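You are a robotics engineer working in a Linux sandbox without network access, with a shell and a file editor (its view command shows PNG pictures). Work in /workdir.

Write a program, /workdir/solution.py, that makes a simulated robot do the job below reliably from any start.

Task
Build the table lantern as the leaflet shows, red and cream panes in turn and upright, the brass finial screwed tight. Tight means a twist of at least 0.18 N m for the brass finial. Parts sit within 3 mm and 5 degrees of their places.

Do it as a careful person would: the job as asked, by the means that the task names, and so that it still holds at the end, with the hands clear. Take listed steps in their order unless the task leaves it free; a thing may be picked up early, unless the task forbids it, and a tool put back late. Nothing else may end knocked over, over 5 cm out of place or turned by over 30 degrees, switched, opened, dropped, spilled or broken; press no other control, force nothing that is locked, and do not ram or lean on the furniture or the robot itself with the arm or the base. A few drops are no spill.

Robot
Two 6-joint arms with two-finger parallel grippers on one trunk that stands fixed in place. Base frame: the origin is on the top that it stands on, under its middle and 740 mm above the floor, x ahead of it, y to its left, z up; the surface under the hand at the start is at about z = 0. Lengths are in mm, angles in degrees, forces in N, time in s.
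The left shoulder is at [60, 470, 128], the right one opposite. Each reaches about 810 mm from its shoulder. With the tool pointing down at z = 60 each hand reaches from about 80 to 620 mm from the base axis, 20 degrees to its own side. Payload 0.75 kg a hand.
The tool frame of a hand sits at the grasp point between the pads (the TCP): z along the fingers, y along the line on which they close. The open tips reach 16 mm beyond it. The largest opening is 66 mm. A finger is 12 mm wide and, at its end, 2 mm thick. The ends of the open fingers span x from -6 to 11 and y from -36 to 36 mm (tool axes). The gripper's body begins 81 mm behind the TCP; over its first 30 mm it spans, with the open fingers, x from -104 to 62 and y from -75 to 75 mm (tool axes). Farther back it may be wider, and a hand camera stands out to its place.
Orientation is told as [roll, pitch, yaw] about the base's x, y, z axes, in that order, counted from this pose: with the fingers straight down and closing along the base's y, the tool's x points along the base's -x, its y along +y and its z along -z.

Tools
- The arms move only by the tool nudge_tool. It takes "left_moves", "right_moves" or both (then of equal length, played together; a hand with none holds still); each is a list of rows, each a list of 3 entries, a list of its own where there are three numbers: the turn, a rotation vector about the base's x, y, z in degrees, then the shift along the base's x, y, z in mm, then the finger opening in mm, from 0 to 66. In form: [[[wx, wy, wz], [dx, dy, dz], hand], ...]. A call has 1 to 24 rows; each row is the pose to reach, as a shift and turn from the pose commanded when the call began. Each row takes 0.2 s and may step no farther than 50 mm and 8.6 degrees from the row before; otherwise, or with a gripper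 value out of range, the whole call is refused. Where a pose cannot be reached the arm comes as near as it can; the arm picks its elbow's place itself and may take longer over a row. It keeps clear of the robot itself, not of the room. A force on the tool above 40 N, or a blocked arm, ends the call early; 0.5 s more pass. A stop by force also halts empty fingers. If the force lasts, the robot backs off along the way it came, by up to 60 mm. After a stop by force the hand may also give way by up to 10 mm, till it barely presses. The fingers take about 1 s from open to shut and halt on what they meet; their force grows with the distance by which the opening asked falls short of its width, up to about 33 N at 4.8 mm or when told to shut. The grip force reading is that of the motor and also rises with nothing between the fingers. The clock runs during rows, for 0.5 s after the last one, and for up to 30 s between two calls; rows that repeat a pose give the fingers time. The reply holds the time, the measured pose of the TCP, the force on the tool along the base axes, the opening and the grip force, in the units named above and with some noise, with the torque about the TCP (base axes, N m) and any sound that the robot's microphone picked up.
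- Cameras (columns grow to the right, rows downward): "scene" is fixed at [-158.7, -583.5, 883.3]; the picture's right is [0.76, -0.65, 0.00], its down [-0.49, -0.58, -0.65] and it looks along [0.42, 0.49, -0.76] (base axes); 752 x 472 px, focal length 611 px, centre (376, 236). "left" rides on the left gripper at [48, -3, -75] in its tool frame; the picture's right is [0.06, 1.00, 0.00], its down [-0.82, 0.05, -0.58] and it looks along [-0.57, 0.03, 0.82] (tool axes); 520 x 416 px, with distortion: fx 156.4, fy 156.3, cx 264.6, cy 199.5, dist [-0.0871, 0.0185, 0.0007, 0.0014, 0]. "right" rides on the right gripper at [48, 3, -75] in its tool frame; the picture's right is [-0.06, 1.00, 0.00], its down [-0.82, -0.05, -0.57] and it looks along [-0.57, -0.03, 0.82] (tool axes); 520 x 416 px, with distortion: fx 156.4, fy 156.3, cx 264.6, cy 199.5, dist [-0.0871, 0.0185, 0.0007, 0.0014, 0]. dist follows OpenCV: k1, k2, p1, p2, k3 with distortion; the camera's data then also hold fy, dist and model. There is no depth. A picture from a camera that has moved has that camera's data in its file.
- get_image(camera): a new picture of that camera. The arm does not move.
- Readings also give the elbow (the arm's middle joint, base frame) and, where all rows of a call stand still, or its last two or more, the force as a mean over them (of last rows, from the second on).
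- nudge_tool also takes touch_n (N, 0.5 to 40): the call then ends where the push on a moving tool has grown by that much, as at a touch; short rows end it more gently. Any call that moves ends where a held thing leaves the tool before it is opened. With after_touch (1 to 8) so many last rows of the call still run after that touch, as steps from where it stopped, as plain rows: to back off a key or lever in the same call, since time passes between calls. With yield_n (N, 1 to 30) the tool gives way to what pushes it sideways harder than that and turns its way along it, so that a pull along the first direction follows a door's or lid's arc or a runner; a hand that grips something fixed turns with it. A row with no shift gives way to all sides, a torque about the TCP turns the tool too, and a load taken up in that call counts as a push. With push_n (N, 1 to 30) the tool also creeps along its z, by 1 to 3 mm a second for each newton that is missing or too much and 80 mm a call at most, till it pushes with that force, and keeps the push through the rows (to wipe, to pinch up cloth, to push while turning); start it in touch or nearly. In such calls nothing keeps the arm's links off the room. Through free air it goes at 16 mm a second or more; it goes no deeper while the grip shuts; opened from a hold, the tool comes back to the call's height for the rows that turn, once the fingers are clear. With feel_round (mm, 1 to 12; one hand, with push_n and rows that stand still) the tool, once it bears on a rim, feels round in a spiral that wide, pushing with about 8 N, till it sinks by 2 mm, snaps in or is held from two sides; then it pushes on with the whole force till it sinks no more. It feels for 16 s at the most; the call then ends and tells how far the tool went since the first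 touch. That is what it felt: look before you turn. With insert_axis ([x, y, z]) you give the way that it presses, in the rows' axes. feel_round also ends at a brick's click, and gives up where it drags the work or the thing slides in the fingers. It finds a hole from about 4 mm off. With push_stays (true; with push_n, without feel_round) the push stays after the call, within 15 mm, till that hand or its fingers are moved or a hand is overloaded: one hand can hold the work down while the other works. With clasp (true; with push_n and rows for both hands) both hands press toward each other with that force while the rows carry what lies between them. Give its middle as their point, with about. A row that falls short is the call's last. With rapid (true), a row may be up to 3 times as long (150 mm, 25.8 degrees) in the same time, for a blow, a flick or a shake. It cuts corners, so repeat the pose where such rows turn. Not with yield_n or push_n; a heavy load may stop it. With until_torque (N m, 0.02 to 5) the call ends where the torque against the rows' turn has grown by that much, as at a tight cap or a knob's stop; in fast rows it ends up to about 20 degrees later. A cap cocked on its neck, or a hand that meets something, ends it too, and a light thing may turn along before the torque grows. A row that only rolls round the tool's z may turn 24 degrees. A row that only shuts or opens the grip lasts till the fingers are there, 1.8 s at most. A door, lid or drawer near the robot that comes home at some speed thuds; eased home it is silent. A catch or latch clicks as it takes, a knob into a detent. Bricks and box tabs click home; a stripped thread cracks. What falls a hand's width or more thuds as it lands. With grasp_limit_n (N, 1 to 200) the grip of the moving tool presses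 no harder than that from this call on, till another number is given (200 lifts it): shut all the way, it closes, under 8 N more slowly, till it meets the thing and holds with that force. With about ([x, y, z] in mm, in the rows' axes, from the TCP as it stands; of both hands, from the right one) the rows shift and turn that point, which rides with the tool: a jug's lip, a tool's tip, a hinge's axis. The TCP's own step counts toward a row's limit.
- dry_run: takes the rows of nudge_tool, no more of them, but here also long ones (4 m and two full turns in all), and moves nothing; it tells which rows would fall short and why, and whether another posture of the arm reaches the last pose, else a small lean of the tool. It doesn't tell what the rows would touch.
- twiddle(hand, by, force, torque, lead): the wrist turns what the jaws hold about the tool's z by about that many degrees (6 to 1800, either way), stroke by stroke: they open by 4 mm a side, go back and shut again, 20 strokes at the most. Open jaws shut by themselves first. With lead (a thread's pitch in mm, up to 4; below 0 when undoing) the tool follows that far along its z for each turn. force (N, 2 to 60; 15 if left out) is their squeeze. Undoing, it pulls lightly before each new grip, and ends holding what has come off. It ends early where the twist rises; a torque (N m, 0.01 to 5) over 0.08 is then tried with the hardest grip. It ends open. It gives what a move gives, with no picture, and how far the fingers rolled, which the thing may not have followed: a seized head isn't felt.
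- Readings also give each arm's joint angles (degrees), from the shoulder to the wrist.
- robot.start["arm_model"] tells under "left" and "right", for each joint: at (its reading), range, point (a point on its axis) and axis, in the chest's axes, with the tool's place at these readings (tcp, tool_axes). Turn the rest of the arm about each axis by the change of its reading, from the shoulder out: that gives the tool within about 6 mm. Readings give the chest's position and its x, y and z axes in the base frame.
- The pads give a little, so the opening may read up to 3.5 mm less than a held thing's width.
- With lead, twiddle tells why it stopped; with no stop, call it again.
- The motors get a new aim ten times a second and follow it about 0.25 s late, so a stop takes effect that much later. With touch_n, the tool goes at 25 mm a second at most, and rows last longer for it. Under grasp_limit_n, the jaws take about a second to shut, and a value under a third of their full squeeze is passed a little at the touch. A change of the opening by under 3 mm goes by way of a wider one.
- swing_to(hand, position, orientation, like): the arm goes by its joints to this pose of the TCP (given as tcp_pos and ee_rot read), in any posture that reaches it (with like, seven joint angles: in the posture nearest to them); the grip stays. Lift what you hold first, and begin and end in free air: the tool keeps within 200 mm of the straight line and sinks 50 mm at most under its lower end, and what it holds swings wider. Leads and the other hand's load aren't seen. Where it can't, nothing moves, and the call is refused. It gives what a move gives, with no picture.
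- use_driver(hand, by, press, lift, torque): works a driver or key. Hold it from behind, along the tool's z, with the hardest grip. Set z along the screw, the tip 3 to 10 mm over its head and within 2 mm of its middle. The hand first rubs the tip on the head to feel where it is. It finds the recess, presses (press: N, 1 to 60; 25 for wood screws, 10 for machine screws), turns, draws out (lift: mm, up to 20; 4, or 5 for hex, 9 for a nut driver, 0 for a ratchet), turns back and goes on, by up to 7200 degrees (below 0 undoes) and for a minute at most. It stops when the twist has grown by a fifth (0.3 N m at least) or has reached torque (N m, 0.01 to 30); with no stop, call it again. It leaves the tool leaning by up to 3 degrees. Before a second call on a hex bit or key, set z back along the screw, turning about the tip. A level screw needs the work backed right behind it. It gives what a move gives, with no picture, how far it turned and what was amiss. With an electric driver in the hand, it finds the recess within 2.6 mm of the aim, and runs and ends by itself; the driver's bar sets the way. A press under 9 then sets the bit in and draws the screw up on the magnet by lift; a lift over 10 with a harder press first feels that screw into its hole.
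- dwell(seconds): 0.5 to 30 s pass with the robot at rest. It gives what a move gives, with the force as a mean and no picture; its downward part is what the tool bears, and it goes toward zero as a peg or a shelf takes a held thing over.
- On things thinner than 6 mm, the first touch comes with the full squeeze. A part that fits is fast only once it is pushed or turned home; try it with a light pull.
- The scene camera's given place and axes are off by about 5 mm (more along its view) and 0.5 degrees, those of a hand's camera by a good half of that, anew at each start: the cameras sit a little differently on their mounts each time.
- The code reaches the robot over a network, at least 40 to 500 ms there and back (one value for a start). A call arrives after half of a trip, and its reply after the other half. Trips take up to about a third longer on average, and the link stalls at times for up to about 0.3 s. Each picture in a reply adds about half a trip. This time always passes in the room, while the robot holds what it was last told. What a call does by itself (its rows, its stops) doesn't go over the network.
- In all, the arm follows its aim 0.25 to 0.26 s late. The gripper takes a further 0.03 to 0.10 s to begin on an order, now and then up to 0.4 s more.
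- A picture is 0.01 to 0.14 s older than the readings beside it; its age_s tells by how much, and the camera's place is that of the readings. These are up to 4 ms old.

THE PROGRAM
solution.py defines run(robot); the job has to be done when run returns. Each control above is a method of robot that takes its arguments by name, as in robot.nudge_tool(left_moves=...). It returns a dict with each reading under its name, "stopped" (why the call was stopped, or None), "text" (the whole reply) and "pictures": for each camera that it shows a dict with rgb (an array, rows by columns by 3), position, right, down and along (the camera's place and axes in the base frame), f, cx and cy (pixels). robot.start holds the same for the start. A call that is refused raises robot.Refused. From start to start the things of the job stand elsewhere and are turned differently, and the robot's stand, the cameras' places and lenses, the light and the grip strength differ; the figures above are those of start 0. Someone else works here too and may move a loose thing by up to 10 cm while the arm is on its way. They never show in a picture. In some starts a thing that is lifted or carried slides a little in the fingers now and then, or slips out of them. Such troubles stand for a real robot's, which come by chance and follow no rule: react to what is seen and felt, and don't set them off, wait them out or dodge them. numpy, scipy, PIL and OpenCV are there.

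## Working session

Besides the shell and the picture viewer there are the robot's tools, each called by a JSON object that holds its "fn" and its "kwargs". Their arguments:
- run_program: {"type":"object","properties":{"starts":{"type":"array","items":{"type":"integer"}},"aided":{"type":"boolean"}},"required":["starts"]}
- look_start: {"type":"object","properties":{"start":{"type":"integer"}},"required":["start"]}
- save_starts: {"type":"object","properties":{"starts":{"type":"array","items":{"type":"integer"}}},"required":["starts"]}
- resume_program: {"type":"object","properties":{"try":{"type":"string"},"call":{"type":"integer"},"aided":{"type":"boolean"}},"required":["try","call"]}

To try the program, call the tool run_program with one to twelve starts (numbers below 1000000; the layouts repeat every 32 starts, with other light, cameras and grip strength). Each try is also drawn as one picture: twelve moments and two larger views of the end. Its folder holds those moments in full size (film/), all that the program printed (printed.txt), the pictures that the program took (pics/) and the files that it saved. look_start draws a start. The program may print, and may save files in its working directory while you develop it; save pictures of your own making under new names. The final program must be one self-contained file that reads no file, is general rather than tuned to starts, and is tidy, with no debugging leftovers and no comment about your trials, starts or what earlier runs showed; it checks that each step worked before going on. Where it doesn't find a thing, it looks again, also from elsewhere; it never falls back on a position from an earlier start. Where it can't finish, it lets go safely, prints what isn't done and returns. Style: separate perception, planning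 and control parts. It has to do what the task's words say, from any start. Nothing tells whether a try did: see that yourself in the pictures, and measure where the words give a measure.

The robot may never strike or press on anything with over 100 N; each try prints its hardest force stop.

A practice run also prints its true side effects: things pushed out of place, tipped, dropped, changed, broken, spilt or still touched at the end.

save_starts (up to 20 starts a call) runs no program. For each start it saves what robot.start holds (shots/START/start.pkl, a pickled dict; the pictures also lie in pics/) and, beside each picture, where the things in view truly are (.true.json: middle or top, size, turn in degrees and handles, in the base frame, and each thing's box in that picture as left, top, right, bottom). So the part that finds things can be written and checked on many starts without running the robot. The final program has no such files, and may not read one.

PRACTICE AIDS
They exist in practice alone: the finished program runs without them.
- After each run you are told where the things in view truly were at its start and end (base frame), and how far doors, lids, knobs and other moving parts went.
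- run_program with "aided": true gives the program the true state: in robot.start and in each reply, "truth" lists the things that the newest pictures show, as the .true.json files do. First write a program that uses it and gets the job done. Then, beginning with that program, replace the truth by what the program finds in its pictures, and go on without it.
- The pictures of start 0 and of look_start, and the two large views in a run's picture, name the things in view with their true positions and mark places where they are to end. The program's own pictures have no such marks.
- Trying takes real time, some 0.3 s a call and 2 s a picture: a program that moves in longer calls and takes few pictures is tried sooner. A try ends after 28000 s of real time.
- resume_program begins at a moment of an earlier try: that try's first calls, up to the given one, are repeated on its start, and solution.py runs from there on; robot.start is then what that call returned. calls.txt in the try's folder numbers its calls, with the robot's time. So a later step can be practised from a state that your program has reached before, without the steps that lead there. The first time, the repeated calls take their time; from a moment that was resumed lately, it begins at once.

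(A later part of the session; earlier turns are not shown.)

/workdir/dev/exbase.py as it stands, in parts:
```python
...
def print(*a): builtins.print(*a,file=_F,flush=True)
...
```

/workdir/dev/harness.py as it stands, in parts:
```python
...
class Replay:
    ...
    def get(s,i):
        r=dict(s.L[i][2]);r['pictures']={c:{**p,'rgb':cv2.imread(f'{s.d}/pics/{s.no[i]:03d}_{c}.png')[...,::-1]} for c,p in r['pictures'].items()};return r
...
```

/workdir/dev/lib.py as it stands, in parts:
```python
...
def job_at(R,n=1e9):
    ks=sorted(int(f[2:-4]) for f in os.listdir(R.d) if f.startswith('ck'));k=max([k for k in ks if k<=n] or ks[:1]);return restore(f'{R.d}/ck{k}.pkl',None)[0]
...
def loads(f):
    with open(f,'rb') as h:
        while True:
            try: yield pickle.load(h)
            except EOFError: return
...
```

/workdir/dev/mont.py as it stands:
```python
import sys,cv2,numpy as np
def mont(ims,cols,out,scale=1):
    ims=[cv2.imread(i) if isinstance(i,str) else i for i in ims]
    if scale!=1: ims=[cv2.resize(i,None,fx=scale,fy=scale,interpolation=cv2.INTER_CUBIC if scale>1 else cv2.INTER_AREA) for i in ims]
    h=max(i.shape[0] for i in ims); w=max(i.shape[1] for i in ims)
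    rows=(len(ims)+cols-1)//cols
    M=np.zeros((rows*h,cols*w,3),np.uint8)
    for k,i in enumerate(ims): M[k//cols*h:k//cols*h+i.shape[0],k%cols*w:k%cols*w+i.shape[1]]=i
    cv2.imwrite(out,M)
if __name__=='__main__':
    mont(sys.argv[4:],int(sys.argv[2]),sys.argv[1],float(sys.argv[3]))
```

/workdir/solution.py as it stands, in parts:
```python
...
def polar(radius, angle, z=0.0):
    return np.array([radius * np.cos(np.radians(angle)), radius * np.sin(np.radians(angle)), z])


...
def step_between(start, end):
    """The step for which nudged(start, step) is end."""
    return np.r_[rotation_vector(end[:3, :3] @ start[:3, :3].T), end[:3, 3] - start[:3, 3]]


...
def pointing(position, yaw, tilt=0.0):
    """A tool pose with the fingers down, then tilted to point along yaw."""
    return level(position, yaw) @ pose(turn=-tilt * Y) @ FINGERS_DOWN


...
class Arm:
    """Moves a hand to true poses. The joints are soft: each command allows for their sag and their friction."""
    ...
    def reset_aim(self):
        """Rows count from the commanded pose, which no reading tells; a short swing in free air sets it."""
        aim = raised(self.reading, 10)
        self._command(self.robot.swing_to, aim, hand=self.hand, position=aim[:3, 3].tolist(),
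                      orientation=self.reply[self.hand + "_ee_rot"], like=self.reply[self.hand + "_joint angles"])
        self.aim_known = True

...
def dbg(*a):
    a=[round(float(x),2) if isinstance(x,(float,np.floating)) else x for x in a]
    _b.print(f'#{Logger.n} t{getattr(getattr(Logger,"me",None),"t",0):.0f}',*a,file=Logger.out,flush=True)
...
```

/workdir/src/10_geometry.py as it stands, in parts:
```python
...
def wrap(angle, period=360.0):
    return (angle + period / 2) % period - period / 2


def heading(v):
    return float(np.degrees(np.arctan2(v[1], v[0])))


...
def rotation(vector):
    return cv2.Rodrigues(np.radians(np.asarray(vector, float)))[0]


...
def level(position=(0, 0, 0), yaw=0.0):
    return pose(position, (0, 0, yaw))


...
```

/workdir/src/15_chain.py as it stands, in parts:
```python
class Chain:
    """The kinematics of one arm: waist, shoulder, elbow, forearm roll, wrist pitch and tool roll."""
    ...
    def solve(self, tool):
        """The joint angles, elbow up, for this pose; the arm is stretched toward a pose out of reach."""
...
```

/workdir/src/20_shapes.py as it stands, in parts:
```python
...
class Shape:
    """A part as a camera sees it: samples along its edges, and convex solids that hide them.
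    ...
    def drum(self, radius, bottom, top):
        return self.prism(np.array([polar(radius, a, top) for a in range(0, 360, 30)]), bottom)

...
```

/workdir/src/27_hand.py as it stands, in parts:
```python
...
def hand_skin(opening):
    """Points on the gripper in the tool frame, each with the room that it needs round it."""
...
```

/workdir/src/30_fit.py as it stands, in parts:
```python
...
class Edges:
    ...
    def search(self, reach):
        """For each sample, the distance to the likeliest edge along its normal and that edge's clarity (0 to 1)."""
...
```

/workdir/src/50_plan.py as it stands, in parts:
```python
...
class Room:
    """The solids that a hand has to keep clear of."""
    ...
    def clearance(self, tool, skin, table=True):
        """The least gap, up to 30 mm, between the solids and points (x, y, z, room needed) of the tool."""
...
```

```bash
cd /workdir; grep -n "ADD post" runs/025_start160/out.txt | head -7; awk '/ADD post/{c++} c==6' runs/025_start160/out.txt | head -12 | cut -c1-330; cat > dev/t.py <<'E'
from lib import *
R=Replay('025_start160');job=job_at(R,0);a=job.arms[0];c=a.chain
print(c.shoulder,c.upper,c.fore,c.hand,c.crook,c.limits.tolist())
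k=[n for n,l in enumerate(R.L) if 'out of reach' in l[2].get('text','')];print(k)
for n in range(k[0]-2,k[0]+3):
    name,arg,r=R.L[n][:3]
    if 'left_tcp_pos' in r: print(n,name,r['left_tcp_pos'],r['left_ee_rot'],r['left_joint angles'],r['left_ft_force'])
print(R.L[k[0]][2]['text'][:900])
E
cd dev; python t.py
```

```text
144:#121 t245 ADD post [138.43 315.15] [204.37  13.32] left 1.24 0.0
182:#148 t292 ADD post [143.84 273.62] [273.01  26.31] left 1.04 0.0
224:#178 t339 ADD post [ 93.02 269.92] [319.84 -27.51] left 1.44 10.0
259:#200 t374 ADD post [134.42 365.47] [181.48 -57.69] left 1.47 10.0
297:#226 t417 ADD post [ 90.95 315.86] [ 227.2  -106.51] left 2.46 20.0
337:#253 t462 ADD post [ 85.6  361.91] [294.17 -91.87] left 2.53 20.0
344:#259 t474 ADD post [ 87.13 363.  ] [294.17 -91.87] left 2.53 20.0
#253 t462 ADD post [ 85.6  361.91] [294.17 -91.87] left 2.53 20.0
#255 t468 went left [ 86.21 360.11 152.02] [-0.39 -0.16  0.11  1.19 -0.31  0.32]
#256 t468 track post rack 0.62 140 [ 0.05 -0.2   0.05  1.5   1.36 -0.25]
#256 t468   own post 0.67 62 [-0.02  0.05  0.   -0.24 -0.07 -0.08]
#257 t471 TEXT left hand out of reach, approached as far as the arm can: row 8 (row 8: the arm would meet the robot's body; short by 4.0 mm and 0.0 degrees)
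#257 t471 TROUBLE the left arm stopped short: out of reach
#259 t474 CHECKPOINT 3
[ 59.9 470.1 128.1] 305.9228660953607 299.97383219207643 199.71627374853557 11.232925010195046 [[-175.0, 175.0], [-104.0, 70.0], [2.0, 178.0], [-175.0, 175.0], [-105.0, 126.0], [-175.0, 175.0]]
[257, 262, 267, 272, 277, 282]
255 nudge_tool [84.3, 366.8, 149.3] [-2.1, -17.9, -79.8] [63.8, -66.5, 0.0, 149.4, 6.9, 80.5, -16.5] [-1.0, -3.0, 0.7]
257 nudge_tool [84.1, 367.8, 107.7] [-2.0, -17.9, -80.3] [63.4, -67.5, 0.0, 157.5, 7.3, 73.5, -18.3] [0.1, -3.1, 4.2]
258 nudge_tool [83.4, 368.5, 141.9] [-1.5, -18.3, -80.4] [64.7, -67.8, 0.0, 151.1, 6.4, 79.5, -16.2] [-1.5, 0.8, -2.5]
259 swing_to [83.0, 370.4, 147.2] [-1.7, -18.0, -80.3] [64.1, -67.8, 0.0, 150.0, 6.6, 81.0, -16.6] [-1.9, 0.4, -4.4]
time_s: 471.1
left_tcp_pos: [84.1, 367.8, 107.7]
left_ee_rot: [-2.0, -17.9, -80.3]
left_ft_force: [0.1, -3.1, 4.2]
left_ft_torque: [0.19, 0.02, -0.02]
left_width: 30.4
left_grasp_force: 0.2
left_joint angles: [63.4, -67.5, 0.0, 157.5, 7.3, 73.5, -18.3]
left_elbow: [-54.0, 698.1, 297.9]
left hand out of reach, approached as far as the arm can: row 8 (row 8: the arm would meet the robot's body; short by 4.0 mm and 0.0 degrees)
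right_tcp_pos: [293.2, -445.6, 238.6]
right_ee_rot: [-0.7, 1.8, 1.9]
right_ft_force: [0.0, -0.6, 1.1]
right_ft_torque: [0.0, -0.02, 0.0]
right_width: 66.0
right_grasp_force: 0.0
right_joint angles: [6.5, -22.3, 0.0, 110.4, -0.6, 93.8, 4.4]
right_elbow: [2.1, -477.2, 427.9]
left joints allow a turn about the tool's z of: [0.0, -30.0]
chest position: [-0.1, 0.1, 128.1]
chest axes: [[1.0, 0.0, 0.0], [0.0, 1.0, 0.0], [0.0, 0.0, 1.0]]
```

```bash
cd /workdir; cat dev/simplan.py; cat src/10_geometry.py | sed -n 1,90p; ls dev | tr '\n' ' '; ls shots | tr '\n' ' '
```

```text
from lib import *
import lib
LAY=pickle.load(open('dev/lay.pkl','rb'));st=pickle.load(open('shots/0/start.pkl','rb'))
class R: start=st
out=[]
def d(*a):
    if a[0]=='ADD': out.append(f'{a[1][:2]}{a[4][0].upper()}{a[6]:.0f}'+(f'({a[5]:.0f})' if a[5]>5 else ''))
    if a[0]=='SHIFT': out.append(f'>{a[1][:2]}{a[3][0].upper()}{a[5]:.0f}{a[2].astype(int)}')
    if a[0]=='TROUBLE': raise Lost('TROUBLE '+str(a[1]))
lib.dbg=d
def mv(s,*t,pace=30):
    r=np.array(s._route(t,pace));lo,hi=s.chain.limits.T
    if (r<lo).any() or (r>hi).any() or np.abs(np.diff(r,axis=0)).max()>20: out.append('LIMIT!')
    if s.cargo and s.cargo.kind is BASE and len(t)>1:
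        F=[x@s.cargo.seat for x in t];out.append(f'(h{max(f[2,3] for f in F):.0f} n{len(t)} r{norm((F[0][:3,3]-s.chain.shoulder)[:2]):.0f}>{norm((F[-1][:3,3]-s.chain.shoulder)[:2]):.0f} turn{wrap(yaw_of(F[-1])-yaw_of(F[0])):.0f})')
    s.joints=r[-1]
Arm.move=mv;Arm.settle=lambda s,t,*a,**k:mv(s,t);Arm.dip=lambda s,d,keep_pressing=0:mv(s,raised(s.tool,-min(d,4.5) if not(d==5 and s.cargo and s.cargo.kind in COVERS and abs(s.cargo.frame[2,3]-SEATS[s.cargo.kind][0][2,3])<2) else 0))
lib.truth=lib.checkpoint=lambda *a:None;Bench.track=Bench.has_stayed=lambda *a,**k:True;Arm.look=Arm.relax=Hands.overview=Bench.track_side=lambda *s:None
def ra(s): s.aim_known=True
def gr(s,o): s.opening=o;s.width=o or 6
Arm.grip=gr;Hands.see=Hands.watch=lambda *a:None;Arm.holds=lambda *a:True;Arm.reset_aim=ra;Scout.take_stock=lambda s:None
def stroke(s): s.arm.grip(46);s.hands.rise(s.arm,35);return True
Screwing._stroke=stroke;Screwing._tighten=lambda s:0.3
if len(sys.argv)>4:
    ap=Fitting._approach
    def ap2(s,o,a):
        ap(s,o,a)
        if s.kind in SLIM and rng.random()<.25: s.arm.move(s._above(130,s._lane()));s.hands.present(s.arm);ap(s,o,a)
    Fitting._approach=ap2
if os.environ.get("B"): ORDER.clear();Screwing.finish=Job._inspect=lambda s:None;Job.screwing=property(lambda s:Screwing(0,0,0),lambda s,v:None)
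rng=np.random.default_rng(int(sys.argv[3]))
for s in range(int(sys.argv[1]),int(sys.argv[2])):
    t=time.time();j=Job(R);out.clear()
    while True:
        f=rng.uniform((-50,-330),(LAY[s]['base'][0]+230,540));j.bench.things=[];fill(j.bench,LAY[s],f)
        if min(o.kind.shape.gaps(o.frame,np.r_[f,0]) for o in j.bench.loose() if o.kind is not FINIAL)>28 and norm(f)>90 and min(norm(f-[60,y]) for y in(470,-470))>160: break
    try: j.carry_out();[j.hands.park(a) for a in j.arms];ok=True
    except (Trouble,Lost) as e: out.append(str(e));ok=False
    print(s,f.astype(int),*[o for o in out if not ok or '(' in o or '>' in o or '!' in o],f'{time.time()-t:.0f}s',flush=True)
# ======================================================================================
# Geometry
# ======================================================================================

X, Y, Z = np.eye(3)
FINGERS_DOWN = np.diag([-1.0, 1.0, -1.0, 1.0])
norm = np.linalg.norm


def unit(v):
    v = np.asarray(v, float)
    return v / np.maximum(norm(v, axis=-1, keepdims=True), 1e-12)


def wrap(angle, period=360.0):
    return (angle + period / 2) % period - period / 2


def heading(v):
    return float(np.degrees(np.arctan2(v[1], v[0])))


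def polar(radius, angle, z=0.0):
    return np.array([radius * np.cos(np.radians(angle)), radius * np.sin(np.radians(angle)), z])


def rotation(vector):
    return cv2.Rodrigues(np.radians(np.asarray(vector, float)))[0]


def rotation_vector(matrix):
    return np.degrees(cv2.Rodrigues(np.ascontiguousarray(matrix[:3, :3]))[0].ravel())


def pose(position=(0, 0, 0), turn=(0, 0, 0)):
    matrix = np.eye(4)
    matrix[:3, :3] = rotation(turn)
    matrix[:3, 3] = position
    return matrix


def level(position=(0, 0, 0), yaw=0.0):
    return pose(position, (0, 0, yaw))


def raised(frame, height):
    return level((0, 0, height)) @ frame


def inverse(frame):
    matrix = np.eye(4)
    matrix[:3, :3] = frame[:3, :3].T
    matrix[:3, 3] = -frame[:3, :3].T @ frame[:3, 3]
    return matrix


def carry(frame, points):
    return np.asarray(points, float) @ frame[:3, :3].T + frame[:3, 3]


def nudged(frame, step):
    """The frame turned about its own origin by step[:3] and shifted by step[3:], in the outer axes."""
    matrix = frame.copy()
    matrix[:3, :3] = rotation(step[:3]) @ frame[:3, :3]
    matrix[:3, 3] += step[3:]
    return matrix


def step_between(start, end):
    """The step for which nudged(start, step) is end."""
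    return np.r_[rotation_vector(end[:3, :3] @ start[:3, :3].T), end[:3, 3] - start[:3, 3]]


def yaw_of(frame):
    return heading(frame[:3, 0])


def tilt_of(frame):
    return float(np.degrees(np.arccos(np.clip(frame[2, 2], -1, 1))))


def upright(frame, z=0.0):
    return level((*frame[:2, 3], z), yaw_of(frame))


def pointing(position, yaw, tilt=0.0):
    """A tool pose with the fingers down, then tilted to point along yaw."""
    return level(position, yaw) @ pose(turn=-tilt * Y) @ FINGERS_DOWN
bases.pkl big.py build.py cal1.pkl cal1.py cal2.pkl cal2.py cal3.py cal4.py cal5.py cal6.py clean_024.py e.py ed.py end.py ex10.py ex11.py ex12.py ex13.py ex14.py ex15.py ex8.py ex9.py exbase.py exlib.py fing.pkl fing.py force.py geo.py geo2.py harness.py inch.py inch2.py inch3.py j10.py j2.py j3.py j4.py j5.py j6.py j7.py j8.py j9.py joints.py kin.py lag.py lay.pkl lay.py lean.py lean2.py lean3.py lib.py main.py map.py mont.py moved.py path.py plot.py resume.txt show.py side.py simplan.py slid.py slips.py slips2.py stack.py stats.py susp.py t.py t1.py t2.py t3.py t4.py t5.py tfind.py tq.py tq2.py tq3.py tri.sh tw.py unused.py 0 1 10 11 12 13 14 15 16 17 18 19 2 20 21 22 23 24 25 26 27 28 29 3 30 31 32 33 34 35 36 37 38 39 4 5 6 7 8 9 
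```

```bash
cd /workdir; cat dev/lay.py; cat > dev/t.py <<'E'
from lib import *
LAY=pickle.load(open('/workdir/dev/lay.pkl','rb'));print(len(LAY),LAY[0].keys())
S={s:LAY[s]['things'] for s in range(len(LAY))}
for d in sorted(glob.glob('/workdir/runs/0[12]*')):
    k=int(d.split('start')[1])
    if k not in S and os.path.exists(d+'/log.pkl'):
        r=next(loads(d+'/log.pkl'))[2]
        if r.get('truth') and r['time_s']<1: S[k]=r['truth']
def key(T): return np.array([np.mean([t['centre'][:2] for t in T if n in t['name']],0) for n in('lantern post','red pane','crown','roof')])
for l in range(32):
    ks=[k for k in sorted(S) if k%32==l];A=key(S[ks[0]]);o=[]
    for k in ks[1:]:
        B=key(S[k]);a=wrap(heading(B[0]-B[1])-heading(A[0]-A[1]));t=B.mean(0)-rotation(a*Z)[:2,:2]@A.mean(0)
        o.append(f'{k}:{t.round().astype(int)} {a:.0f}d e{np.abs(A@rotation(a*Z)[:2,:2].T+t-B).max():.0f}')
    print(l,A[0].round(),A[1].round(),*o)
E
cd dev; python t.py 2>&1 | grep -v Warn
```

```text
from lib import *
from cal1 import mkbase
import collections
S=mkbase();out={}
for s in range(40):
    st=pickle.load(open(f'shots/{s}/start.pkl','rb'));best=None
    for cam in ['scene','left','right']:
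        v=View(st['pictures'][cam])
        if cam!='scene': v.clear&=~ndimage.binary_dilation(ndimage.binary_opening(v.smooth.max(2)<42,iterations=5),iterations=4)
        f=seek(v,S,[inverse(v.read)@level((x,y,24),a) for a in range(0,60,10) for x in (220,330) for y in (-20,80,180)],[1,1,8,20,20,3] if cam=='scene' else [4,4,8,20,20,8],50,keep=5)
        q=0 if f is None else f.total*f.quality*(1.3 if cam=='scene' else 1)
        if best is None or q>best[0]: best=(q,v.read@f.bodies[0][1],cam)
    W=best[1];b=W[:2,3]
    g=collections.defaultdict(list)
    for t in json.load(open(f'shots/{s}/pics/000_scene.true.json'))['things']:
        g[t['name']].append(t['centre'][:2])
        if t['tilt']: print('tilt',t)
    dl=lambda p:norm(np.array(p)-[60,470],axis=-1).round().astype(int);dr=lambda p:norm(np.array(p)-[60,-470],axis=-1).round().astype(int)
    pn=g['red pane']+g['cream pane']
    print(s,best[2][0],int(best[0]),b.round().astype(int),round(yaw_of(W)%60),'base',dl(b),dr(b),'|panesL',dl(pn).min(),dl(pn).max(),'R',dr(pn).min(),dr(pn).max(),'|postL',dl(g['lantern post']).min(),dl(g['lantern post']).max(),*[f"|{n.split()[1]} {dl(g[n][0])} {dr(g[n][0])}" for n in ['green roof','crown frame','battery candle','amber shade']])
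    out[s]=(b,yaw_of(W))
pickle.dump(out,open('dev/bases.pkl','wb'))
32 dict_keys(['base', 'things'])
0 [106. 317.] [  95. -184.] 128:[0 0] 0d e0 160:[0 0] 0d e0
1 [173. 317.] [ 276. -152.] 129:[0 0] 0d e1
2 [331. 407.] [ 256. -133.] 130:[0 0] -0d e0
3 [187. 305.] [ 208. -153.] 131:[0 0] 0d e0
4 [259. 441.] [ 246. -178.] 132:[0 0] 0d e0
5 [267. 274.] [ 190. -170.] 101:[0 0] 0d e0 133:[0 0] 0d e0 165:[0 0] 0d e0
6 [136. 280.] [ 196. -152.] 102:[0 0] -0d e0 134:[0 0] 0d e0 166:[0 0] 0d e0
7 [198. 300.] [ 188. -180.] 103:[0 0] 0d e0 135:[0 0] 0d e0
8 [259. 349.] [126. -84.] 104:[0 0] 0d e0 136:[0 0] 0d e0
9 [115. 264.] [ 251. -134.] 105:[0 0] -0d e0 137:[0 0] 0d e0
10 [243. 286.] [ 242. -127.] 106:[0 0] 0d e0 138:[0 0] 0d e0
11 [142. 298.] [ 120. -163.] 107:[0 0] 0d e0 139:[0 0] 0d e0
12 [209. 426.] [ 235. -115.] 108:[0 0] 0d e0 140:[0 0] 0d e0
13 [212. 325.] [ 165. -104.] 109:[0 0] 0d e0 141:[0 0] 0d e0
14 [215. 438.] [252. -92.] 110:[0 0] 0d e0 142:[0 0] 0d e0
15 [122. 267.] [ 203. -178.] 111:[0 0] 0d e0 143:[0 0] 0d e1
16 [256. 324.] [ 164. -184.] 112:[0 0] 0d e0 144:[0 0] 0d e0
17 [137. 277.] [ 191. -189.] 113:[0 0] 0d e0 145:[0 0] 0d e0
18 [210. 384.] [164. -25.] 114:[0 0] 0d e0 146:[0 0] 0d e0
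19 [190. 360.] [ 244. -156.] 115:[0 0] 0d e0 147:[0 0] 0d e0
20 [144. 238.] [ 233. -157.] 116:[0 0] -0d e0 148:[0 0] -0d e0
21 [152. 294.] [ 143. -180.] 117:[0 0] 0d e0 149:[0 0] 0d e0
22 [246. 368.] [ 146. -187.] 118:[0 0] 0d e0 150:[0 0] 0d e0
23 [230. 403.] [ 234. -172.] 119:[0 0] 0d e0 151:[0 0] 0d e0
24 [198. 381.] [ 228. -187.] 120:[0 0] 0d e0 152:[0 0] 0d e0
25 [ 88. 271.] [ 193. -179.] 121:[0 0] -0d e0 153:[0 0] 0d e0
26 [271. 292.] [ 194. -166.] 122:[0 0] 0d e0 154:[0 0] -0d e1
27 [244. 384.] [178. -38.] 123:[0 0] 0d e0
28 [204. 312.] [ 200. -182.] 124:[0 0] 0d e1
29 [267. 352.] [ 171. -148.] 125:[0 0] 0d e1
30 [222. 363.] [ 206. -143.] 126:[ 0 -7] 1d e6
31 [240. 319.] [ 260. -165.] 127:[0 0] 0d e0
```

```bash
cd /workdir; cat dev/build.py; cat > dev/ex16.py <<'E'
def run(robot):
    import pickle
    arm=Arm(robot,'left');arm.reset_aim();out=[]
    radii=list(range(290,60,-10))
    for head in(-75,-20):
      for z in(15,50,100,150,220):
        for tilt in(-30,0,20,40):
            for roll in(0,60,-60,100,-100,150,-150):
                if head==-20 and (z not in(15,100) or tilt<0): continue
                poses=[pointing(arm.chain.shoulder*(1,1,0)+polar(r,head,z),head+roll,tilt) for r in radii]
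                mid=pointing(arm.chain.shoulder*(1,1,0)+polar(300,head,200),head+roll/2,0)
                rows=[[s[:3].tolist(),s[3:].tolist(),30.] for s in (step_between(arm.aim,p) for p in [mid]+poses)]
                try: t=robot.dry_run(left_moves=rows)['text']
                except robot.Refused as e: t='REFUSED '+str(e)
                out.append((head,z,tilt,roll,poses,t))
    pickle.dump(out,open('dry.pkl','wb'))
E
python dev/build.py dev/ex16.py; grep -c "dbg(" solution.py
```

```text
"""build.py [extra files]: solution.py = src + extras; without extras, the #DBG lines are stripped"""
import sys,glob
t='\n\n\n'.join(open(f).read().strip('\n') for f in sorted(glob.glob('/workdir/src/*.py'))+sys.argv[1:])+'\n'
if len(sys.argv)==1:
    t=''.join(l for l in t.splitlines(True) if '#DBG' not in l)
    for i,l in enumerate(t.splitlines()):
        if len(l)>120: print('long',i+1,l)
compile(t,'solution.py','exec');open('/workdir/solution.py','w').write(t);print(len(t.splitlines()),'lines')
2022 lines
27
```

```bash
cd /workdir; python dev/build.py dev/harness.py dev/ex16.py
```

```text
2099 lines
```

{"fn": "run_program", "kwargs": {"starts": [160], "aided": true}}

```text
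start 160: the program ran to its end; ended at 17 s after 183 calls; force stops 0; side effects: none; picture: runs/026_start160/film.png
truly, at the start (base frame, mm): battery candle middle [169.0, 194.0, 28.0], turned 91.0 degrees; amber shade middle [385.0, -36.0, 33.0], turned 94.0 degrees; lantern post middle [78.0, 360.0, 63.0], turned 94.0 degrees; red pane middle [49.0, -209.0, 58.0], turned -62.0 degrees; lantern post middle [81.0, 315.0, 63.0], turned 94.0 degrees; cream pane middle [81.0, -270.0, 58.0], turned -62.0 degrees; lantern post middle [84.0, 270.0, 63.0], turned 94.0 degrees; red pane middle [95.0, -184.0, 58.0], turned -62.0 degrees; lantern post middle [128.0, 363.0, 63.0], turned 94.0 degrees; cream pane middle [127.0, -246.0, 58.0], turned -62.0 degrees; lantern post middle [131.0, 318.0, 63.0], turned 94.0 degrees; red pane middle [141.0, -160.0, 58.0], turned -62.0 degrees; lantern post middle [134.0, 274.0, 63.0], turned 94.0 degrees; cream pane middle [173.0, -222.0, 58.0], turned -62.0 degrees; crown frame middle [342.0, 363.0, 29.0], turned -133.0 degrees; green roof middle [432.0, -192.0, 21.0], turned -92.0 degrees
truly, at the end (base frame, mm): battery candle middle [169.0, 194.0, 28.0], turned 91.0 degrees; amber shade middle [385.0, -36.0, 33.0], turned 94.0 degrees; lantern post middle [78.0, 360.0, 63.0], turned 94.0 degrees; red pane middle [49.0, -209.0, 58.0], turned -62.0 degrees; lantern post middle [81.0, 315.0, 63.0], turned 94.0 degrees; cream pane middle [81.0, -270.0, 58.0], turned -62.0 degrees; lantern post middle [84.0, 270.0, 63.0], turned 94.0 degrees; red pane middle [95.0, -184.0, 58.0], turned -62.0 degrees; lantern post middle [128.0, 363.0, 63.0], turned 94.0 degrees; cream pane middle [127.0, -246.0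, 58.0], turned -62.0 degrees; lantern post middle [131.0, 318.0, 63.0], turned 94.0 degrees; red pane middle [141.0, -160.0, 58.0], turned -62.0 degrees; lantern post middle [134.0, 274.0, 63.0], turned 94.0 degrees; cream pane middle [173.0, -222.0, 58.0], turned -62.0 degrees; crown frame middle [342.0, 363.0, 29.0], turned -133.0 degrees; green roof middle [432.0, -192.0, 21.0], turned -92.0 degrees
```

```bash
cd /workdir; cat > dev/t.py <<'E'
from lib import *
D=pickle.load(open('/workdir/runs/026_start160/dry.pkl','rb'))
for i in (7,70): print(D[i][:4],D[i][5][:1500],'\n')
E
cd dev; python t.py
```

```text
(-75, 15, 0, 0) left hand would fall short: row 16, 17, 18, 19, 20, 21, 22, 23, 24 (row 16: the arm would meet the robot's body; short by 6.0 mm and 0.0 degrees; no clear posture reaches the last pose from here) 

(-75, 100, 20, 0) left hand would fall short: row 21, 22, 23, 24 (row 21: the arm would meet the robot's body; short by 11.0 mm and 0.0 degrees; no clear posture reaches the last pose from here) 
```

```bash
cd /workdir; cat > dev/t.py <<'E'
from lib import *
import re
D=pickle.load(open('/workdir/runs/026_start160/dry.pkl','rb'));c=Chain(pickle.load(open('/workdir/shots/0/start.pkl','rb')),'left');last=None
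for head,z,tilt,roll,poses,t in D:
    if last!=(head,z,tilt): print('\n',head,z,tilt,end=': ');last=head,z,tilt
    m=re.search(r'\(row (\d+): ([^;]*); short by ([\d.]+)',t)
    if not m: print(f'{roll}:-',end='  ');continue
    k=int(m[1])-2;print(f"{roll}:{290-10*k+float(m[3]):.0f}{'B' if 'body' in m[2] else 'J' if 'joint' in m[2] else m[2]}e{c.solve(poses[k])[2]:.0f}",end='  ')
E
cd dev; python t.py
```

```text
 -75 15 -30: 0:112Be151  60:159Be148  -60:157Be147  100:190Be153  -100:187Be153  150:246Be158  -150:321Je149  
 -75 15 0: 0:156Be158  60:169Be156  -60:176Be155  100:177Be155  -100:178Be155  150:157Be158  -150:312Je131  
 -75 15 20: 0:190Be166  60:187Be158  -60:186Be158  100:177Be151  -100:173Be153  150:139Be151  -150:308Je119  
 -75 15 40: 0:205Be176  60:207Be157  -60:210Be157  100:170Be148  -100:172Be148  150:130Be144  -150:307Je107  
 -75 50 -30: 0:124Be145  60:154Be145  -60:154Be145  100:174Be152  -100:172Be153  150:232Be158  -150:314Je147  
 -75 50 0: 0:125Be159  60:162Be154  -60:164Be153  100:163Be154  -100:164Be153  150:152Be156  -150:308Je129  
 -75 50 20: 0:149Be166  60:175Be156  -60:174Be156  100:158Be151  -100:159Be151  150:139Be148  -150:305Je117  
 -75 50 40: 0:205Be172  60:185Be157  -60:186Be157  100:160Be147  -100:160Be147  150:135Be140  -150:304Je105  
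 -75 100 -30: 0:119Be141  60:136Be143  -60:139Be143  100:139Be151  -100:136Be151  150:134Be161  -150:305Je142  
 -75 100 0: 0:116Be152  60:138Be150  -60:140Be150  100:139Be150  -100:137Be150  150:126Be151  -150:302Je124  
 -75 100 20: 0:111Be160  60:139Be154  -60:140Be154  100:140Be148  -100:139Be148  150:131Be144  -150:301Je112  
 -75 100 40: 0:137Be167  60:140Be157  -60:140Be157  100:141Be146  -100:139Be146  150:132Be138  -150:299Je102  
 -75 150 -30: 0:-  60:-  -60:-  100:91Be147  -100:101Be147  150:111Be152  -150:298Je135  
 -75 150 0: 0:-  60:-  -60:-  100:-  -100:-  150:-  -150:296Je117  
 -75 150 20: 0:-  60:99Be148  -60:85Be148  100:81Be146  -100:-  150:-  -150:296Je106  
 -75 150 40: 0:-  60:110Be151  -60:110Be151  100:95Be144  -100:80Be146  150:-  -150:295Je98  
 -75 220 -30: 0:-  60:-  -60:-  100:-  -100:-  150:-  -150:293Je123  
 -75 220 0: 0:-  60:-  -60:-  100:-  -100:-  150:-  -150:293Je106  
 -75 220 20: 0:-  60:-  -60:-  100:-  -100:-  150:-  -150:293Je96  
 -75 220 40: 0:-  60:-  -60:-  100:-  -100:-  150:-  -150:293Je88  
 -20 15 0: 0:144Be160  60:180Be155  -60:181Be155  100:176Be155  -100:180Be155  150:165Be156  -150:154Be158  
 -20 15 20: 0:204Be162  60:201Be156  -60:201Be156  100:176Be151  -100:175Be151  150:144Be150  -150:136Be151  
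 -20 15 40: 0:219Be174  60:218Be155  -60:207Be157  100:175Be146  -100:169Be148  150:135Be142  -150:126Be144  
 -20 100 0: 0:122Be152  60:148Be148  -60:151Be148  100:151Be148  -100:150Be148  150:134Be150  -150:124Be151  
 -20 100 20: 0:117Be160  60:144Be153  -60:149Be153  100:151Be147  -100:150Be147  150:135Be143  -150:125Be144  
 -20 100 40: 0:137Be167  60:140Be157  -60:147Be156  100:152Be144  -100:151Be144  150:137Be136  -150:126Be138  
```

```bash
cd /workdir; cat > dev/t.py <<'E'
from lib import *
import re
D=pickle.load(open('/workdir/runs/026_start160/dry.pkl','rb'));c=Chain(pickle.load(open('/workdir/shots/0/start.pkl','rb')),'left');B=[]
for head,z,tilt,roll,poses,t in D:
    m=re.search(r'\(row (\d+): ([^;]*); short by ([\d.]+)',t)
    if m and 'body' in m[2]:
        r=290-10*(int(m[1])-2)+min(float(m[3]),10);B.append(((head,z,tilt,roll,r),pointing(c.shoulder*(1,1,0)+polar(r,head,z),head+roll,tilt)))
skin=hand_skin(30);skin=skin[skin[:,2]<-2]
for R_ in(40,45,50,55,60,65,70):
  for H in(165,175,185,195,205):
    room=Room([(Shape().drum(105,0,20).drum(R_,0,H),level(c.shoulder*(1,1,0)))])
    g=np.array([room.clearance(p,skin,False) for _,p in B]);print(R_,H,np.percentile(g,[0,10,50,90,97,100]).round(),[B[i][0] for i in g.argsort()[-2:]])
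E
cd dev; python t.py; grep -n "def drum" -A8 ../src/20_shapes.py; grep -n "fixtures" ../src/*.py | cut -c1-150
```

```text
40 165 [-38.  -6.  20.  30.  30.  30.] [(-20, 100, 40, 150, 137.0), (-20, 100, 40, -150, 126.0)]
40 175 [-38.  -7.  20.  30.  30.  30.] [(-20, 100, 40, 150, 137.0), (-20, 100, 40, -150, 126.0)]
40 185 [-38. -10.  16.  30.  30.  30.] [(-20, 100, 40, 150, 137.0), (-20, 100, 40, -150, 126.0)]
40 195 [-38. -10.  16.  30.  30.  30.] [(-20, 100, 40, 150, 137.0), (-20, 100, 40, -150, 126.0)]
40 205 [-38. -16.  16.  30.  30.  30.] [(-20, 100, 40, 150, 137.0), (-20, 100, 40, -150, 126.0)]
45 165 [-43.  -8.  16.  30.  30.  30.] [(-20, 100, 40, 150, 137.0), (-20, 100, 40, -150, 126.0)]
45 175 [-43. -11.  16.  30.  30.  30.] [(-20, 100, 40, 150, 137.0), (-20, 100, 40, -150, 126.0)]
45 185 [-43. -12.  13.  30.  30.  30.] [(-20, 100, 40, 150, 137.0), (-20, 100, 40, -150, 126.0)]
45 195 [-43. -15.  12.  30.  30.  30.] [(-20, 15, 40, 100, 175.0), (-20, 100, 40, 150, 137.0)]
45 205 [-43. -19.  12.  30.  30.  30.] [(-20, 15, 40, 100, 175.0), (-20, 100, 40, 150, 137.0)]
50 165 [-46. -11.  13.  30.  30.  30.] [(-20, 100, 40, 150, 137.0), (-20, 100, 40, -150, 126.0)]
50 175 [-48. -14.  12.  30.  30.  30.] [(-20, 100, 40, 150, 137.0), (-20, 100, 40, -150, 126.0)]
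50 185 [-48. -16.  12.  30.  30.  30.] [(-20, 100, 40, 150, 137.0), (-20, 100, 40, -150, 126.0)]
50 195 [-48. -20.   9.  30.  30.  30.] [(-20, 15, 40, 100, 175.0), (-20, 100, 40, 150, 137.0)]
50 205 [-48. -20.   9.  30.  30.  30.] [(-20, 15, 40, 100, 175.0), (-20, 100, 40, 150, 137.0)]
55 165 [-46. -15.  11.  30.  30.  30.] [(-20, 100, 40, 150, 137.0), (-20, 100, 40, -150, 126.0)]
55 175 [-53. -18.  10.  30.  30.  30.] [(-20, 100, 40, 150, 137.0), (-20, 100, 40, -150, 126.0)]
55 185 [-53. -21.   9.  30.  30.  30.] [(-20, 100, 40, 150, 137.0), (-20, 100, 40, -150, 126.0)]
55 195 [-53. -22.   8.  30.  30.  30.] [(-20, 15, 20, 60, 200), (-20, 15, 40, 100, 175.0)]
55 205 [-53. -25.   8.  30.  30.  30.] [(-20, 15, 20, 60, 200), (-20, 15, 40, 100, 175.0)]
60 165 [-49. -20.   9.  29.  30.  30.] [(-20, 100, 40, 150, 137.0), (-20, 100, 40, -150, 126.0)]
60 175 [-56. -20.   9.  29.  30.  30.] [(-20, 100, 40, 150, 137.0), (-20, 100, 40, -150, 126.0)]
60 185 [-58. -24.   6.  29.  30.  30.] [(-20, 15, 40, 100, 175.0), (-20, 100, 40, 150, 137.0)]
60 195 [-58. -25.   5.  26.  30.  30.] [(-20, 15, 20, 60, 200), (-20, 15, 40, 100, 175.0)]
60 205 [-58. -30.   4.  26.  30.  30.] [(-20, 15, 20, 60, 200), (-20, 15, 40, 100, 175.0)]
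65 165 [-54. -25.   8.  24.  28.  30.] [(-20, 100, 40, 150, 137.0), (-20, 100, 40, -150, 126.0)]
65 175 [-56. -25.   6.  24.  28.  30.] [(-20, 100, 40, 150, 137.0), (-20, 100, 40, -150, 126.0)]
65 185 [-62. -28.   4.  24.  27.  30.] [(-20, 15, 0, -100, 180.0), (-20, 100, 40, 150, 137.0)]
65 195 [-62. -30.   1.  24.  27.  30.] [(-20, 15, 20, 60, 200), (-20, 15, 0, -100, 180.0)]
65 205 [-62. -32.   1.  22.  27.  30.] [(-20, 15, 20, 60, 200), (-20, 15, 0, -100, 180.0)]
70 165 [-55. -29.   6.  22.  24.  30.] [(-20, 100, 40, 150, 137.0), (-20, 100, 40, -150, 126.0)]
70 175 [-59. -30.   2.  21.  24.  30.] [(-20, 100, 40, 150, 137.0), (-20, 100, 40, -150, 126.0)]
70 185 [-66. -30.   1.  21.  24.  27.] [(-20, 100, 40, -150, 126.0), (-20, 100, 40, 150, 137.0)]
70 195 [-67. -34.  -2.  21.  22.  26.] [(-20, 15, 0, -100, 180.0), (-20, 100, 40, 150, 137.0)]
70 205 [-67. -35.  -4.  18.  22.  25.] [(-20, 15, 20, 60, 200), (-20, 15, 0, -100, 180.0)]
68:    def drum(self, radius, bottom, top):
69-        return self.prism(np.array([polar(radius, a, top) for a in range(0, 360, 30)]), bottom)
70-
71-    def samples(self, eye):
72-        """All samples for a camera at this place in the part's own frame."""
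73-        if not len(self.girths):
74-            return self.fixed
75-        radius, z, slope, rise, shade = self.girths.T
76-        cosine = (radius + slope * (eye[2] - z)) / max(np.hypot(eye[0], eye[1]), 1e-6)
../src/45_bench.py:35:        self.fixtures = [(Shape().drum(55, 0, 55).drum(38, 0, 100), np.eye(4)),
../src/45_bench.py:57:        return [*self.bodies(*without), *self.fixtures, *leaflet]
../src/48_find.py:97:    group, screens = bench.group(thing), [*bench.bodies(thing, *members), *bench.fixtures]
```

```bash
cd /workdir; cat > dev/ex16.py <<'E'
def run(robot):
    import pickle
    arm=Arm(robot,'left');arm.reset_aim();out=[]
    radii=list(range(180,66,-5))
    for head in(-90,-65,-40):
      for z in(92,99,106,113,120,130):
        for tilt,roll in[(0,0),(10,0),(20,0),(30,0),(40,0),(0,20),(20,20),(0,45),(20,45),(0,90)]:
                poses=[pointing(arm.chain.shoulder*(1,1,0)+polar(r,head,z),head+roll,tilt) for r in radii]
                mid=pointing(arm.chain.shoulder*(1,1,0)+polar(300,head,200),head+roll/2,0)
                rows=[[s[:3].tolist(),s[3:].tolist(),30.] for s in (step_between(arm.aim,p) for p in [mid]+poses)]
                try: t=robot.dry_run(left_moves=rows)['text']
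                except robot.Refused as e: t='REFUSED '+str(e)
                out.append((head,z,tilt,roll,poses,t))
    pickle.dump(out,open('dry.pkl','wb'))
E
python dev/build.py dev/harness.py dev/ex16.py
```

```text
2097 lines
```

{"fn": "run_program", "kwargs": {"starts": [160], "aided": true}}

```text
start 160: the program ran to its end; ended at 17 s after 181 calls; force stops 0; side effects: none; picture: runs/027_start160/film.png
truly, at the start (base frame, mm): battery candle middle [169.0, 194.0, 28.0], turned 91.0 degrees; amber shade middle [385.0, -36.0, 33.0], turned 94.0 degrees; lantern post middle [78.0, 360.0, 63.0], turned 94.0 degrees; red pane middle [49.0, -209.0, 58.0], turned -62.0 degrees; lantern post middle [81.0, 315.0, 63.0], turned 94.0 degrees; cream pane middle [81.0, -270.0, 58.0], turned -62.0 degrees; lantern post middle [84.0, 270.0, 63.0], turned 94.0 degrees; red pane middle [95.0, -184.0, 58.0], turned -62.0 degrees; lantern post middle [128.0, 363.0, 63.0], turned 94.0 degrees; cream pane middle [127.0, -246.0, 58.0], turned -62.0 degrees; lantern post middle [131.0, 318.0, 63.0], turned 94.0 degrees; red pane middle [141.0, -160.0, 58.0], turned -62.0 degrees; lantern post middle [134.0, 274.0, 63.0], turned 94.0 degrees; cream pane middle [173.0, -222.0, 58.0], turned -62.0 degrees; crown frame middle [342.0, 363.0, 29.0], turned -133.0 degrees; green roof middle [432.0, -192.0, 21.0], turned -92.0 degrees
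truly, at the end (base frame, mm): battery candle middle [169.0, 194.0, 28.0], turned 91.0 degrees; amber shade middle [385.0, -36.0, 33.0], turned 94.0 degrees; lantern post middle [78.0, 360.0, 63.0], turned 94.0 degrees; red pane middle [49.0, -209.0, 58.0], turned -62.0 degrees; lantern post middle [81.0, 315.0, 63.0], turned 94.0 degrees; cream pane middle [81.0, -270.0, 58.0], turned -62.0 degrees; lantern post middle [84.0, 270.0, 63.0], turned 94.0 degrees; red pane middle [95.0, -184.0, 58.0], turned -62.0 degrees; lantern post middle [128.0, 363.0, 63.0], turned 94.0 degrees; cream pane middle [127.0, -246.0, 58.0], turned -62.0 degrees; lantern post middle [131.0, 318.0, 63.0], turned 94.0 degrees; red pane middle [141.0, -160.0, 58.0], turned -62.0 degrees; lantern post middle [134.0, 274.0, 63.0], turned 94.0 degrees; cream pane middle [173.0, -222.0, 58.0], turned -62.0 degrees; crown frame middle [342.0, 363.0, 29.0], turned -133.0 degrees; green roof middle [432.0, -192.0, 21.0], turned -92.0 degrees
```

```bash
cd /workdir; cat > dev/t.py <<'E'
from lib import *
import re
D=pickle.load(open('/workdir/runs/027_start160/dry.pkl','rb'));last=None
print([d[2:4] for d in D[:10]])
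for head,z,tilt,roll,poses,t in D:
    if last!=(head,z): print('\n',head,z,end=':\t');last=head,z
    m=re.search(r'\(row (\d+): ([^;]*); short by ([\d.]+)',t)
    if not m: print(f'  -',end='  ');continue
    k=int(m[1])-2;print(f"{180-5*k+float(m[3]):3.0f}",end='  ')
E
cd dev; python t.py
```

```text
[(0, 0), (10, 0), (20, 0), (30, 0), (40, 0), (0, 20), (20, 20), (0, 45), (20, 45), (0, 90)]

 -90 92:	121  120  120  125  156  119  118  136  136  151  
 -90 99:	119  117  116  122  140  118  114  133  131  148  
 -90 106:	117  116  113  115  132  112  109  132  126  144  
 -90 113:	  -    -   75  102  129   82  102   94  117  102  
 -90 120:	  -    -    -   89  125   80   98   93  113  100  
 -90 130:	  -    -    -    -  104   73   92   86  107   93  
 -65 92:	121  120  120  125  155  133  131  145  145  147  
 -65 99:	120  117  115  122  140  132  127  143  140  144  
 -65 106:	108  106  104  115  132   96  109  108  122  129  
 -65 113:	  -    -   76  102  130   83  101   95  117  102  
 -65 120:	  -    -    -   89  124   80   98   93  113  100  
 -65 130:	  -    -    -    -  104   74   92   86  107   93  
 -40 92:	121  119  119  125  156  135  133  149  149  155  
 -40 99:	121  119  116  122  140  134  129  148  144  153  
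 -40 106:	 91   89   87  115  132   84  110   97  122  109  
 -40 113:	  -    -   76  101  130   82  101   95  117  102  
 -40 120:	  -    -    -   89  125   81   98   93  113  100  
 -40 130:	  -    -    -    -  103   74   92   86  107   93  
```

```bash
cd /workdir; cat > dev/t.py <<'E'
from lib import *
import re
from scipy.optimize import differential_evolution as de
B=[]
for f,r0,dr in(('026',290,10),('027',180,5)):
  for head,z,tilt,roll,poses,t in pickle.load(open(f'/workdir/runs/{f}_start160/dry.pkl','rb')):
    m=re.search(r'\(row (\d+): ([^;]*); short by ([\d.]+)',t)
    if m and 'body' not in m[2]: continue
    B.append((head,z,tilt,roll,r0-dr*(int(m[1])-2)+min(float(m[3]),dr) if m else 70))
B=np.array(B);T=np.array([pointing((0,0,z),roll,tilt) for _,z,tilt,roll,_ in B])
def pts(p):
    P=p[1:].reshape(-1,4).copy();return np.vstack([P,P*(1,-1,1,1)])
def rmin(p):
    P=pts(p);W=np.einsum('nij,kj->nki',T[:,:3,:3],P[:,:3])+T[:,None,:3,3]
    h=P[:,3]**2-W[...,1]**2-np.maximum(W[...,2]-p[0],0)**2
    return np.maximum(np.where(h>0,np.sqrt(np.abs(h))-W[...,0],0).max(1),90)
def loss(p):
    e=rmin(p)-np.maximum(B[:,4],90);w=1+2*((np.abs(B[:,3])<25)&(B[:,2]<25));return np.mean(w*np.where(e<0,5*e*e,e*e))
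best=None
for seed in range(3):
    r=de(loss,[(80,200)]+[(-40,40),(0,100),(-130,-60),(50,160)]+[(-40,40),(0,0.1),(-220,-80),(50,160)]+[(-120,0),(0,.1),(-200,-60),(50,160)]+[(20,120),(0,.1),(-200,-60),(50,160)],seed=seed,maxiter=500,popsize=10,tol=1e-4,polish=False)
    e=rmin(r.x)-np.maximum(B[:,4],90);print(r.fun,r.x.round(),np.percentile(e,[0,5,50,95,100]).round())
    if best is None or r.fun<best.fun: best=r
e=rmin(best.x)
for i in np.argsort(e-np.maximum(B[:,4],90))[[0,1,2,3,4,-5,-4,-3,-2,-1]]: print(B[i],e[i].round())
for b,x in zip(B,e):
    if b[0]==-90 and b[3]==0 and b[2] in(0,20): print(b,x.round())
E
cd dev; time python t.py
```

```text
642.8719735949919 [  80.  -14.   31.  -61.  147.   33.    0. -150.   84.  -66.    0. -157.  150.  116.    0. -147.   50.] [-30. -15.   8.  31.  50.]
642.8655370754626 [  80.  -14.   31.  -61.  148.   -7.    0. -161.   86.  -96.    0. -166.  136.  115.    0. -146.   50.] [-30. -15.   8.  31.  51.]
642.2913530161779 [  80.  -14.   31.  -60.  147.   20.    0.  -80.  114.  -89.    0. -160.  139.  116.    0. -147.   50.] [-31. -15.   8.  31.  50.]
[-20.  15.  40.  60. 218.] 187.0
[-75. 100. -30.   0. 119.] 90.0
[-20. 100.  40. 150. 137.] 111.0
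[-75.  50. -30.   0. 124.] 100.0
[-75.  15.   0.   0. 156.] 133.0
[-40. 106.   0.  90. 109.] 149.0
[-65. 113.   0.  90. 100.] 144.0
[-40. 113.   0.  90. 100.] 144.0
[-90. 113.   0.  90. 100.] 144.0
[-75. 100. -30. 150. 134.] 184.0
[-90.  92.   0.   0. 120.] 110.0
[-90.  92.  20.   0. 120.] 131.0
[-90.  99.   0.   0. 119.] 106.0
[-90.  99.  20.   0. 115.] 126.0
[-90. 106.   0.   0. 115.] 101.0
[-90. 106.  20.   0. 113.] 121.0
[-90. 113.   0.   0.  70.] 95.0
[-90. 113.  20.   0.  75.] 115.0
[-90. 120.   0.   0.  70.] 90.0
[-90. 120.  20.   0.  70.] 109.0
[-90. 130.   0.   0.  70.] 90.0
[-90. 130.  20.   0.  70.] 98.0
real	2m14.227s
user	2m13.637s
sys	0m0.198s
```

```bash
cd /workdir; cat > dev/selfc.py <<'E'
from lib import *
import re
from scipy.optimize import minimize
B=[]
for f,r0,dr in(('026',290,10),('027',180,5)):
  for head,z,tilt,roll,poses,t in pickle.load(open(f'/workdir/runs/{f}_start160/dry.pkl','rb')):
    m=re.search(r'\(row (\d+): ([^;]*); short by ([\d.]+)',t)
    if m and 'body' not in m[2]: continue
    B.append((head,z,tilt,roll,r0-dr*(int(m[1])-2)+min(float(m[3]),dr) if m else 70))
B=np.array(B);T=np.array([pointing((0,0,z),roll,tilt) for _,z,tilt,roll,_ in B])
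back,side,lean=T[:,0,0],np.abs(T[:,0,1]),T[:,0,2];z=B[:,1];r=B[:,4]
def rmin(p):
    body=np.where(z<112,p[0]+p[1]*np.minimum(side,.7),p[2]+p[1]*np.minimum(side,.7))
    wrist=p[3]+p[4]*lean+p[5]*side+p[6]*back-p[7]*z
    return np.maximum(body,wrist)
w=1+2*((np.abs(B[:,3])<25)&(B[:,2]<25))
def loss(p):
    e=rmin(p)-np.maximum(r,85);return np.mean(w*np.where(e<0,10*e*e,e*e))
p=minimize(loss,[121,45,85,170,100,20,10,.6],method='Powell').x;p=minimize(loss,p,method='Nelder-Mead').x
e=rmin(p)-np.maximum(r,85);print(p,loss(p),np.percentile(e,[0,2,5,50,95,100]).round())
for i in np.argsort(e)[[0,1,2,3,4,5,6,7,-5,-4,-3,-2,-1]]: print(B[i],e[i].round())
for b,x in zip(B,e):
    if b[0] in(-75,-20) and b[3]==0 and b[1]<101: print(b,x.round())
E
cd dev; time python selfc.py
```

```text
[120.77  31.92  83.82 180.44 122.59  35.47  12.21   1.04] 318.1897749836916 [-22.  -9.  -7.   6.  24.  48.]
[-75.  50. -30. 150. 230.] -22.0
[-40.  92.   0.  90. 155.] -12.0
[-75.  50.   0. -60. 164.] -11.0
[-75.  50. -30. -60. 154.] -11.0
[-75.  50. -30.  60. 154.] -11.0
[-40.  99.   0.  90. 153.] -10.0
[-20.  15.  20.   0. 204.] -9.0
[-75.  50.  40. 100. 160.] -9.0
[-65. 106.   0.  20.  95.] 37.0
[-65. 106.   0.  45. 105.] 38.0
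[ -20.   15.    0. -150.  154.] 39.0
[-40. 106.   0.  20.  84.] 47.0
[-40. 106.   0.  45.  95.] 48.0
[-75.  15. -30.   0. 110.] 11.0
[-75.  15.   0.   0. 156.] -3.0
[-75.  15.  20.   0. 190.] 5.0
[-75.  15.  40.   0. 205.] 29.0
[-75.  50. -30.   0. 124.] -3.0
[-75.  50.   0.   0. 125.] -4.0
[-75.  50.  20.   0. 149.] 10.0
[-75.  50.  40.   0. 205.] -7.0
[-75. 100. -30.   0. 119.] 2.0
[-75. 100.   0.   0. 116.] 5.0
[-75. 100.  20.   0. 110.] 11.0
[-75. 100.  40.   0. 137.] 9.0
[-20.  15.   0.   0. 144.] 9.0
[-20.  15.  20.   0. 204.] -9.0
[-20.  15.  40.   0. 219.] 15.0
[-20. 100.   0.   0. 120.] 1.0
[-20. 100.  20.   0. 117.] 4.0
[-20. 100.  40.   0. 137.] 9.0
real	0m0.:00s
user	0m0.737s
sys	0m0.079s
```

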